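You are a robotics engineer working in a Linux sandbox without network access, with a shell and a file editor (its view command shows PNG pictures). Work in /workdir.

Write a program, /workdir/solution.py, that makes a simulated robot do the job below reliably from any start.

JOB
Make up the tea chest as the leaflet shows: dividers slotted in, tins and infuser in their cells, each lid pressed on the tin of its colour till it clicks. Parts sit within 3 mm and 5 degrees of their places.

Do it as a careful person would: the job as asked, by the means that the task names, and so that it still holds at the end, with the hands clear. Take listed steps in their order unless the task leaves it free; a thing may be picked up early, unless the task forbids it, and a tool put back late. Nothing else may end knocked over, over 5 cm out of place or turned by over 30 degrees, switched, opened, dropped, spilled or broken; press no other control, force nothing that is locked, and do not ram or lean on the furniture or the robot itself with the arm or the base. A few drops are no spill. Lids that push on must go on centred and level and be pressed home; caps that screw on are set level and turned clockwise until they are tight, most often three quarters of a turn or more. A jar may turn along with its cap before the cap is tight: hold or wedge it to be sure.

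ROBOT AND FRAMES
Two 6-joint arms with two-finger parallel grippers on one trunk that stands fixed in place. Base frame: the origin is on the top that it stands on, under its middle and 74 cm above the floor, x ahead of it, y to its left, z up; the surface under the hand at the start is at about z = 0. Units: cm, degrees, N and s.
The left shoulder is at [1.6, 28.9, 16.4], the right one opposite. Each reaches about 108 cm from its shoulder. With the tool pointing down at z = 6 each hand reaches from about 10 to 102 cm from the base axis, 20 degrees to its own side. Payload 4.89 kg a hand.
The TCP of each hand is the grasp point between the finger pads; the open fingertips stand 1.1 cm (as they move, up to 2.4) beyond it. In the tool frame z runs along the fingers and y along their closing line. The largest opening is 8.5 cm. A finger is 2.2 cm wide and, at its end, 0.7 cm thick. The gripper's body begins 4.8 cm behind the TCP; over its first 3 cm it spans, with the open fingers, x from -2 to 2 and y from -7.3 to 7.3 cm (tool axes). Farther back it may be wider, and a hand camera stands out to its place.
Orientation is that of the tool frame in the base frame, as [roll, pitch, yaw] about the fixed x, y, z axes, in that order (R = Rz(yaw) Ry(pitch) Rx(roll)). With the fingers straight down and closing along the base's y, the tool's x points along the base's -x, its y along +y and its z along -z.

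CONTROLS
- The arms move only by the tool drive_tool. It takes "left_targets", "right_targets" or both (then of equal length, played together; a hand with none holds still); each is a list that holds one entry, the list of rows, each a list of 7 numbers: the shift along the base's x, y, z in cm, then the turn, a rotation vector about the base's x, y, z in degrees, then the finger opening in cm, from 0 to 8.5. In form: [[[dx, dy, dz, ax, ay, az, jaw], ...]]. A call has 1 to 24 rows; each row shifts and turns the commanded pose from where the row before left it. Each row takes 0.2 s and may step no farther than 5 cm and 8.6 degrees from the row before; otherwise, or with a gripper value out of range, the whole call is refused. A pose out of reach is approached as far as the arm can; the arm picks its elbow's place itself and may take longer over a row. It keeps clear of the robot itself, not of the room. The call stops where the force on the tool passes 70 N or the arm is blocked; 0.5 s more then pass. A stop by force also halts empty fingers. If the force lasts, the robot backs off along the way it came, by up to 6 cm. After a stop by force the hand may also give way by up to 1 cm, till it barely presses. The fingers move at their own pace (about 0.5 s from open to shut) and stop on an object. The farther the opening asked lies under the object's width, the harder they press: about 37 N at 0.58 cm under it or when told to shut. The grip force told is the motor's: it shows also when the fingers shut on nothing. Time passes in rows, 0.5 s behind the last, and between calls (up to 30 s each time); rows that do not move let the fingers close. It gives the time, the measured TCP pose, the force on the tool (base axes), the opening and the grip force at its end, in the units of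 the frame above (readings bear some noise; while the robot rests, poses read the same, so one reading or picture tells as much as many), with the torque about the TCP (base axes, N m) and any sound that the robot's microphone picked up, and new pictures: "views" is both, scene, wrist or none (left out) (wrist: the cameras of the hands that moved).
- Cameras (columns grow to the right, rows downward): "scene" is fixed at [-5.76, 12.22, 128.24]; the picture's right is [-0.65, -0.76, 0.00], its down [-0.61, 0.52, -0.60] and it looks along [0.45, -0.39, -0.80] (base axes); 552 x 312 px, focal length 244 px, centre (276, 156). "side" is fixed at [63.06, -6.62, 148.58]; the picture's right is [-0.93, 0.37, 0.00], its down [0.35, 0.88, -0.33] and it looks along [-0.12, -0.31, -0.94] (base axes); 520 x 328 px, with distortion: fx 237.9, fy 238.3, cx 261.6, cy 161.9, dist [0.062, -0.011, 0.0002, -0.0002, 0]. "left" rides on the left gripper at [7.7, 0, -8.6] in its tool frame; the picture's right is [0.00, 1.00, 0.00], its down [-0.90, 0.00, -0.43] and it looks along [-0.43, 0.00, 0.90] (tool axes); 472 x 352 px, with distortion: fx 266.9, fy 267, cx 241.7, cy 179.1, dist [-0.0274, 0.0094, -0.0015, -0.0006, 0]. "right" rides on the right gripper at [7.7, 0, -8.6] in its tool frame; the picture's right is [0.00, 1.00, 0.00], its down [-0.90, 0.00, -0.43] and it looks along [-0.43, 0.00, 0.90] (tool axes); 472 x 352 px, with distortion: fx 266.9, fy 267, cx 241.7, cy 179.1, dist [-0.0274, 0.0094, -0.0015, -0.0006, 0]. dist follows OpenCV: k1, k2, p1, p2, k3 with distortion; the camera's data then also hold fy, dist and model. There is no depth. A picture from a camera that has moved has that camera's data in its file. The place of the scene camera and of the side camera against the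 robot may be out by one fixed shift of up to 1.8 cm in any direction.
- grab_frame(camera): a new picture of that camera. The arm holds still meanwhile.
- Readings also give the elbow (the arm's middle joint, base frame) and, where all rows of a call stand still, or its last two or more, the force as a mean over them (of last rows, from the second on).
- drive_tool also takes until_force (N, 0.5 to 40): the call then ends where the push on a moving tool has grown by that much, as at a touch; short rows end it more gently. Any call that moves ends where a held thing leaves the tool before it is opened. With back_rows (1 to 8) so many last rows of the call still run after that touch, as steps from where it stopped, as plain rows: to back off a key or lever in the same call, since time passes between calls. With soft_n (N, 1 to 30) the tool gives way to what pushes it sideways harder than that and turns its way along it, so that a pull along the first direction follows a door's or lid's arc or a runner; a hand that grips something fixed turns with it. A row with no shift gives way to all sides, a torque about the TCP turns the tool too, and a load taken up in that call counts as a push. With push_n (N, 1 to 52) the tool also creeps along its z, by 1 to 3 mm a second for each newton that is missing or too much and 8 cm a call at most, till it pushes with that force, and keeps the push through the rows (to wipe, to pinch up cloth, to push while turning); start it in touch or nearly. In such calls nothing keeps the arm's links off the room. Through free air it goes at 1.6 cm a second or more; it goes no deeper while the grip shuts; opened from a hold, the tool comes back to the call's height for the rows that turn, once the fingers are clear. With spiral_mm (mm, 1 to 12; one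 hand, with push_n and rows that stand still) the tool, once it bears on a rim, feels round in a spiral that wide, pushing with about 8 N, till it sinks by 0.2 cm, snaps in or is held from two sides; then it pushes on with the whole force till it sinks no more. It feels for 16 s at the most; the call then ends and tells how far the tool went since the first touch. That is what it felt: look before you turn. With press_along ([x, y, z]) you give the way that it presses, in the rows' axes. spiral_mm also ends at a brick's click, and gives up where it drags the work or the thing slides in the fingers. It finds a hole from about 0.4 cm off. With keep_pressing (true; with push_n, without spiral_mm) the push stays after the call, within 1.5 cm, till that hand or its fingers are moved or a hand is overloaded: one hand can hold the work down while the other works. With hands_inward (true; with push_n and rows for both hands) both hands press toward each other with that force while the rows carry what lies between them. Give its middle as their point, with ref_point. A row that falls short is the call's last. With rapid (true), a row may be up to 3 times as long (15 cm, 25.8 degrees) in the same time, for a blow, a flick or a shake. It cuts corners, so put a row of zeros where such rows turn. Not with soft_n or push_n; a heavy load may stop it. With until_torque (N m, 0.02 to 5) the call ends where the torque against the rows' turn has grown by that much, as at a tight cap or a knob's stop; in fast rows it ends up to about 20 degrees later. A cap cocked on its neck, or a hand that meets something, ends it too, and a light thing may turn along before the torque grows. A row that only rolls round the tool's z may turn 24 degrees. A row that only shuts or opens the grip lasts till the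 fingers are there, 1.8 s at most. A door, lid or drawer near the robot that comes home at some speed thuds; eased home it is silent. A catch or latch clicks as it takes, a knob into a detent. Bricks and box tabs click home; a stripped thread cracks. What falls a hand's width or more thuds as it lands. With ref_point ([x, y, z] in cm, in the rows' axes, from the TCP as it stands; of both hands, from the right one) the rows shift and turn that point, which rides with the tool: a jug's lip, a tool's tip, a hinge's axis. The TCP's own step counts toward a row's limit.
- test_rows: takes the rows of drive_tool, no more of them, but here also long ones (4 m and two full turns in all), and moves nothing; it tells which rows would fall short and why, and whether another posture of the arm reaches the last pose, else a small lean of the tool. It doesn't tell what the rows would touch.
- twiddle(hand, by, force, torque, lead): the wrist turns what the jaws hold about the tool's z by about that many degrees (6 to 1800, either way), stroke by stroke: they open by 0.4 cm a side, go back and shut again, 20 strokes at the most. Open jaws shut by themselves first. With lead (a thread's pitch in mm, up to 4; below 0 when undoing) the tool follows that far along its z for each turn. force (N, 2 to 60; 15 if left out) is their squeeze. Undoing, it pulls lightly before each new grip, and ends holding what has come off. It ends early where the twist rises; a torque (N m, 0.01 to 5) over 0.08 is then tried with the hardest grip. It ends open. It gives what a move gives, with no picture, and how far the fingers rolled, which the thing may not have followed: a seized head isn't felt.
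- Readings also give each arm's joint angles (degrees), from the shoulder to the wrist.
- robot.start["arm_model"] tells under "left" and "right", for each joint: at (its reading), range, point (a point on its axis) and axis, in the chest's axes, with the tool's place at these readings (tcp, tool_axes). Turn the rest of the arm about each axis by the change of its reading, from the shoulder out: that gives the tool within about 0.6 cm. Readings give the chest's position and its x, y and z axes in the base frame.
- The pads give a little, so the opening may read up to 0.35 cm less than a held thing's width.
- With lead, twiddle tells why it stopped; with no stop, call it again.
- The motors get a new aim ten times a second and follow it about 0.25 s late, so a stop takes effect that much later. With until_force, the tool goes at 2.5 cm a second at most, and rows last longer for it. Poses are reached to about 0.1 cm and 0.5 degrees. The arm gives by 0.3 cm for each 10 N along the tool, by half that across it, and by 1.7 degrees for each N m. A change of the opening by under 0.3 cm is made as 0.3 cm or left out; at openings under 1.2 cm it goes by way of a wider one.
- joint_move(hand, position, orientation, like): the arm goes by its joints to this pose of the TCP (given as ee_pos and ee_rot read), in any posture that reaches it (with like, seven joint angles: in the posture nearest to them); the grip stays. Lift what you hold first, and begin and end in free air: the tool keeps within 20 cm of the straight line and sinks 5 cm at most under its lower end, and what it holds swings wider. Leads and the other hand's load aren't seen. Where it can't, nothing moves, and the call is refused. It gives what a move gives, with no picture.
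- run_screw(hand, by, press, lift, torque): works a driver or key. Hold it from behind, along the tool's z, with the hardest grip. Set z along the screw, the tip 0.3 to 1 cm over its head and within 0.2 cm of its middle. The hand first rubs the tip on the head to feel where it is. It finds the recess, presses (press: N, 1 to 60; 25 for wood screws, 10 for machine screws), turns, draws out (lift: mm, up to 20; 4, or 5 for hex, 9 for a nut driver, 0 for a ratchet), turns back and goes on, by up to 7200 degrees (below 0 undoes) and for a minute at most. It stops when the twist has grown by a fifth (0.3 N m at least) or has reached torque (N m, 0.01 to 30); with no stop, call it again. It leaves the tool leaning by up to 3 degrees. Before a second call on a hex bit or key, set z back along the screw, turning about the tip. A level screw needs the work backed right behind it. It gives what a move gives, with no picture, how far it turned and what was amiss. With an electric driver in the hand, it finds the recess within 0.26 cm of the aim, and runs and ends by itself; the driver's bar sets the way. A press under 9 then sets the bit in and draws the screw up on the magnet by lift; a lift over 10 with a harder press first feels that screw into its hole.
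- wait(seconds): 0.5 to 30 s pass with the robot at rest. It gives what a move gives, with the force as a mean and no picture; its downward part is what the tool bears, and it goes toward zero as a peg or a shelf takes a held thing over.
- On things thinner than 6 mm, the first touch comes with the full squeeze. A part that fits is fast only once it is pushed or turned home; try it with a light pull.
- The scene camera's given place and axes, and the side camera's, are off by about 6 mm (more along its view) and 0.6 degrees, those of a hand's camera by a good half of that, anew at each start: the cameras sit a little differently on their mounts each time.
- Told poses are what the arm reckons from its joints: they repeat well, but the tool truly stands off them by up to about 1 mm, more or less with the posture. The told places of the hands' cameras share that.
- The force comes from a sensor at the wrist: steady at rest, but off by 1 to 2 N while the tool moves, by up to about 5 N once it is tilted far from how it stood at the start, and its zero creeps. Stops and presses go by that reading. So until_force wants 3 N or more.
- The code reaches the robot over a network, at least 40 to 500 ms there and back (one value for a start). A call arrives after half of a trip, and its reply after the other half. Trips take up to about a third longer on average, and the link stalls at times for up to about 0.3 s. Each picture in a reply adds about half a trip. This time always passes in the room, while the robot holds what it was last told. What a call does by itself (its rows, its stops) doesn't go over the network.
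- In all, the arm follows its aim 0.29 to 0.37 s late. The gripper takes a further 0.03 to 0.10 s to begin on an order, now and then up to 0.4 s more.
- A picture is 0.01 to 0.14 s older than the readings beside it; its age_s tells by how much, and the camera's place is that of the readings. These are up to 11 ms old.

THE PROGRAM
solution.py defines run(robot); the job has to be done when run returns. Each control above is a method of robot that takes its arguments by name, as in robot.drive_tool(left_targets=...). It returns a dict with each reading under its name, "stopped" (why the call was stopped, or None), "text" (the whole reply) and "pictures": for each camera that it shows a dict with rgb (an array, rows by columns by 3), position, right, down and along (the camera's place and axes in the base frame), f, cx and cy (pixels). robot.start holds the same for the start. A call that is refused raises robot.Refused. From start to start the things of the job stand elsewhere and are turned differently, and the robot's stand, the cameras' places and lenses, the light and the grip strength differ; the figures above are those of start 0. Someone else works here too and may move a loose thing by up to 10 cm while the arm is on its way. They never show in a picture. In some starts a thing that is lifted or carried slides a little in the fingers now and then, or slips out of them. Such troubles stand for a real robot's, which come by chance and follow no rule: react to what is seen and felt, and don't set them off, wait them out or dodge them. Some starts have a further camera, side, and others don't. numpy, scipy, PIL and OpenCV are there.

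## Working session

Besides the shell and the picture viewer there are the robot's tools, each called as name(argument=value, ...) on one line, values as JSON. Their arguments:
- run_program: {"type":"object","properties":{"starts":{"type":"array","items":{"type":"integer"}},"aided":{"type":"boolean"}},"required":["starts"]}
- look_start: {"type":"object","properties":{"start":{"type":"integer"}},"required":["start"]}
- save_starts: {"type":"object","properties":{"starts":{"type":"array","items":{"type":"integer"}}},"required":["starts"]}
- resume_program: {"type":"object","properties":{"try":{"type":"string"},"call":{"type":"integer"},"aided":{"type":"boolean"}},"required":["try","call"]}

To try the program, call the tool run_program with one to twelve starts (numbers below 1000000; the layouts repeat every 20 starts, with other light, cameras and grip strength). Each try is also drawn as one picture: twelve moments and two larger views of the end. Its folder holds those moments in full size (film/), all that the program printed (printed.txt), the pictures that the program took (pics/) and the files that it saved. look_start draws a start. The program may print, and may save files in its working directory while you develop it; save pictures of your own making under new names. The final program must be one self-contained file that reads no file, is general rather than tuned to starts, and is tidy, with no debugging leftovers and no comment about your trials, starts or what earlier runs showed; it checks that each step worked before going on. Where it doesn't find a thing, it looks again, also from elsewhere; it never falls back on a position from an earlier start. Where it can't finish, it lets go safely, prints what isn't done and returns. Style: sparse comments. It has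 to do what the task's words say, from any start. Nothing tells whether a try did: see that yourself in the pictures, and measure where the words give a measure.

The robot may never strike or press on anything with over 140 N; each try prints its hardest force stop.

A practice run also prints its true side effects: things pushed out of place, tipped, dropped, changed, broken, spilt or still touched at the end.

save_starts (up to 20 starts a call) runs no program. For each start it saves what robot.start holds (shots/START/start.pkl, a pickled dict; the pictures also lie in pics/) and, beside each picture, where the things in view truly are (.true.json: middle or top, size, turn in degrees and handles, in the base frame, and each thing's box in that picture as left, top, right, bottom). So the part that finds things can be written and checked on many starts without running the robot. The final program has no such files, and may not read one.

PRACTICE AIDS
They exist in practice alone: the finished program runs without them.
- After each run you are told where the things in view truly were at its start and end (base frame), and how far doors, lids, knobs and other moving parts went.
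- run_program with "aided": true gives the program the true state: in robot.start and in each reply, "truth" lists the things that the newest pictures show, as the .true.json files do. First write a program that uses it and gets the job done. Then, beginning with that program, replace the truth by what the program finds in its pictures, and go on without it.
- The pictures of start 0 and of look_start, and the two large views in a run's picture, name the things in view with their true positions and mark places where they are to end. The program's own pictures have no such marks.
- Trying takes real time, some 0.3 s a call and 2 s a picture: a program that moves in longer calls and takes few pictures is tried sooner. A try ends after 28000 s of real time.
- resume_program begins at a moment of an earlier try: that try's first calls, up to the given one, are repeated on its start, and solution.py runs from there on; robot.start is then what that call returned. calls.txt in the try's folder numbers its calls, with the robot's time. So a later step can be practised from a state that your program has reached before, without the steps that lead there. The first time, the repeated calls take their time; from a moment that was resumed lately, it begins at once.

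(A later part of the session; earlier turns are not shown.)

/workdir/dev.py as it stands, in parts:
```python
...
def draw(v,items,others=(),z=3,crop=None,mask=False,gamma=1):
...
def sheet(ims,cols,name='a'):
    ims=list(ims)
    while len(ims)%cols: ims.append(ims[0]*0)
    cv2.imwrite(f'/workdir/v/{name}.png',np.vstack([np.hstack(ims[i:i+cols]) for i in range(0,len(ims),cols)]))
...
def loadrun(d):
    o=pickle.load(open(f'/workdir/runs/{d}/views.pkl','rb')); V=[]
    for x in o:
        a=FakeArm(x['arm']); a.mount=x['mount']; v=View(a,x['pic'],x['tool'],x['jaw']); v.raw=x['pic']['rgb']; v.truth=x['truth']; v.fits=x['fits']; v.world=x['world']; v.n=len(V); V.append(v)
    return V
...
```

View /workdir/v/a.png

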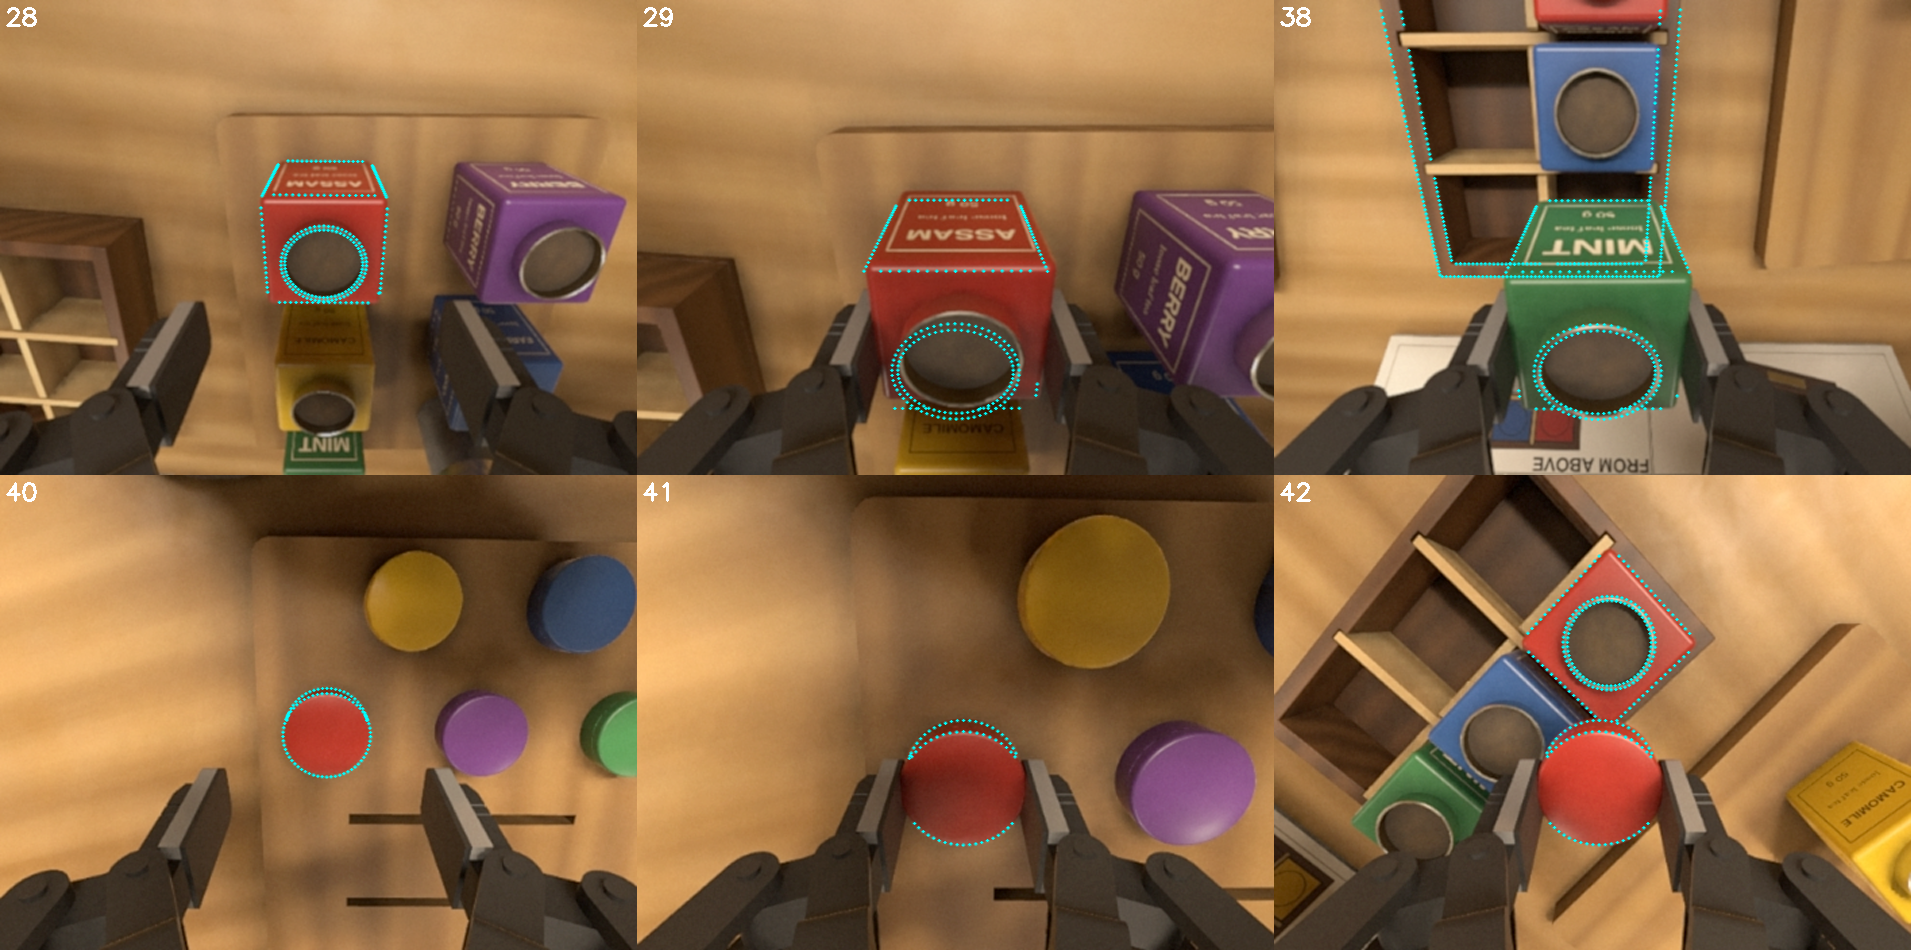

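```bash
cd /workdir; sed -n '/PICK red tin/,/PICK blue tin/p' runs/009_start0/log.txt | cut -c1-200 | grep -v "views': 'wrist"; cat > t7.py <<'E'
from dev import *
V=loadrun('009_start0')
ims=[]
for a,b in ((28,29),(32,33),(36,37)):
    T=V[a].fits[0][3]
    ims.append(draw(V[b],[(Tin(),T)],z=3,crop=100,gamma=.8))
sheet(ims,3)
E
python t7.py
```

```text
PICK red tin
  #138 test left every row is in reach
  #139 t343 r 20 [ -3.31 -39.71  15.16]  -> [ 36.13 -50.08  25.73   0.1    0.2    0.2 ] w 8.52 g 0.1 F [-0.5, 1.0, 0.2] M [-0.14, -0.07, 0.01]   
  #140 t348 l 19 [-12.1  -39.4  -11.98]  -> [24.2  10.66 14.14  5.   -0.1  -0.2 ] w 7.84 g 0.1 F [-0.4, 1.3, 0.1] M [-0.18, -0.05, -0.02]   
  view 28
    fit Tin [28]  [ 23.89  10.6    2.   -85.48   0.     0.  ] d [-0.01 -0.   -0.    0.    0.   -0.48] share 0.77 seen 141
  #142 t351 l 5 [-0.01 -0.   -2.5 ]  -> [24.21 10.67 11.62  4.5  -0.1  -0.2 ] w 6.72 g 0.1 F [-0.5, 0.1, 0.4] M [0.0, -0.04, 0.0]   
  #143 t353 l 6 [ 0.  0. -3.] {'until_force': 6} -> [24.25 10.66  8.64  4.5  -0.1  -0.2 ] w 6.72 g 0.1 F [0.1, 0.6, 0.7] M [-0.1, 0.02, -0.01]   
  #144 t355 l 3 [0. 0. 0.]  -> [24.25 10.66  8.61  4.5  -0.1  -0.2 ] w 5.32 g 35.9 F [-0.8, 0.0, 1.0] M [0.01, -0.1, -0.01]   
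  view 29
    fit Tin [29] held [ 24.28  10.51   2.09 -85.5   -0.2    0.1 ] d [ 0.01 -0.13 -0.   -0.    0.    0.  ] share 0.40 seen 111
  #146 t358 l 4 [0.  0.  1.6] {'until_force': 12} -> [24.21 10.67 10.19  4.5  -0.1  -0.2 ] w 5.32 g 36.4 F [-1.4, 0.2, -0.9] M [-0.03, -0.19, 0.0]   
PUT red tin
  #147 t363 l 24 [  6.27 -15.36   7.8 ]  -> [ 30.57  -4.74  17.97 -88.2   -0.1   -0.1 ] w 5.29 g 35.8 F [-0.5, 1.3, -1.3] M [-0.2, -0.05, -0.01]   
  #148 t365 l 6 [ 0.11 -0.28 -2.46]  -> [ 30.65  -4.97  15.53 -89.9   -0.1   -0.  ] w 5.29 g 36.3 F [-0.7, 0.3, -0.2] M [-0.04, -0.1, 0.02]   
  view 30
    fit Tin [30] held [  30.61   -4.89    9.03 -179.89   -0.      0.1 ] d [-0.1   0.07  0.   -0.   -0.    0.01] share 0.37 seen 110
    fit Chest [30]  [36.38 -8.14 -0.05  0.4   0.    0.  ] d [ 0.13 -0.05  0.01  0.    0.    0.26] share 0.77 seen 296
  #150 t369 l 9 [ 0.04 -0.18 -2.99]  -> [ 30.72  -5.12  12.54 -89.9   -0.1   -0.  ] w 5.29 g 36.0 F [-0.6, -0.4, -1.3] M [0.06, -0.08, 0.01]   
  #151 t371 l 6 [ 0.    0.   -0.85]  -> [ 30.73  -5.15  11.72 -89.6   -0.1   -0.1 ] w 5.29 g 36.0 F [-0.2, 0.3, -1.2] M [-0.05, -0.03, -0.01]   
  #152 t373 l 6 [-0.33 -0.05 -0.08]  -> [ 30.4   -5.18  11.65 -89.6   -0.2   -0.  ] w 5.29 g 36.3 F [0.1, 0.8, 0.4] M [-0.13, 0.03, -0.01]   
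  #153 t375 l 6 [-0.07 -0.02 -0.03]  -> [ 30.33  -5.21  11.61 -89.8    0.    -0.4 ] w 5.29 g 36.4 F [-0.4, 0.1, -0.6] M [-0.02, -0.04, 0.01]   
    settled in 3 miss [[0.026, -0.007, 0.026], [0.026, -0.024, -0.011]] [ 0.   -0.4   0.19]
  #154 t377 l 6 [ 0.   0.  -1.2] {'until_force': 4} -> [ 30.35  -5.27  11.28 -89.9   -0.1   -0.2 ] w 5.29 g 35.8 F [-0.1, 0.5, -1.3] M [-0.09, -0.01, 0.0] row 4 (left hand): the force on the tool chan
  #155 t379 l 5 [-0.04 -0.03  1.19]  -> [ 30.29  -5.23  12.45 -89.5    0.     0.1 ] w 5.29 g 36.0 F [-0.9, -0.3, -0.7] M [0.05, -0.14, -0.02]   
  #156 t381 l 6 [ 0.    0.   -0.85]  -> [ 30.3   -5.24  11.63 -89.5    0.     0.1 ] w 5.29 g 35.9 F [-0.5, 0.5, -0.7] M [-0.08, -0.06, -0.02]   
  #157 t383 l 6 [ 0.   -0.04 -0.01]  -> [ 30.26  -5.28  11.63 -89.6   -0.1    0.2 ] w 5.29 g 35.9 F [-0.9, 0.3, -0.6] M [-0.05, -0.13, 0.01]   
    settled in 2 miss [[0.029, -0.005, -0.021], [0.029, -0.003, -0.002]] [ 0.1   0.2  -0.01]
  #158 t385 l 6 [ 0.   0.  -1.2] {'until_force': 4} -> [ 30.27  -5.29  10.41 -89.6   -0.1    0.2 ] w 5.29 g 35.8 F [-0.2, 0.0, -0.4] M [-0.06, -0.01, -0.01]   
  #159 t389 l 15 [ 0.    0.   -3.54] {'until_force': 12} -> [ 30.29  -5.32   7.41 -89.7   -0.2   -0.1 ] w 5.29 g 35.9 F [-0.5, 0.3, 1.4] M [-0.09, -0.04, -0.01] row 15 (left hand): the force on the to
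  #160 t390 l 3 [0. 0. 0.]  -> [ 30.29  -5.32   7.41 -89.7   -0.1   -0.1 ] w 5.71 g 0.0 F [-0.7, 0.3, 0.1] M [-0.07, -0.07, 0.0]   
  #161 t392 l 6 [0. 0. 6.]  -> [ 30.26  -5.3   13.45 -89.7   -0.2   -0.1 ] w 5.71 g 0.1 F [-1.0, 0.8, -0.1] M [-0.1, -0.13, -0.03]   
  view 31
    fit Tin [31]  [  30.31   -4.98    0.75 -178.97    0.      0.  ] d [0.05 0.15 0.   0.   0.   0.63] share 0.79 seen 128
PICK blue tin
```

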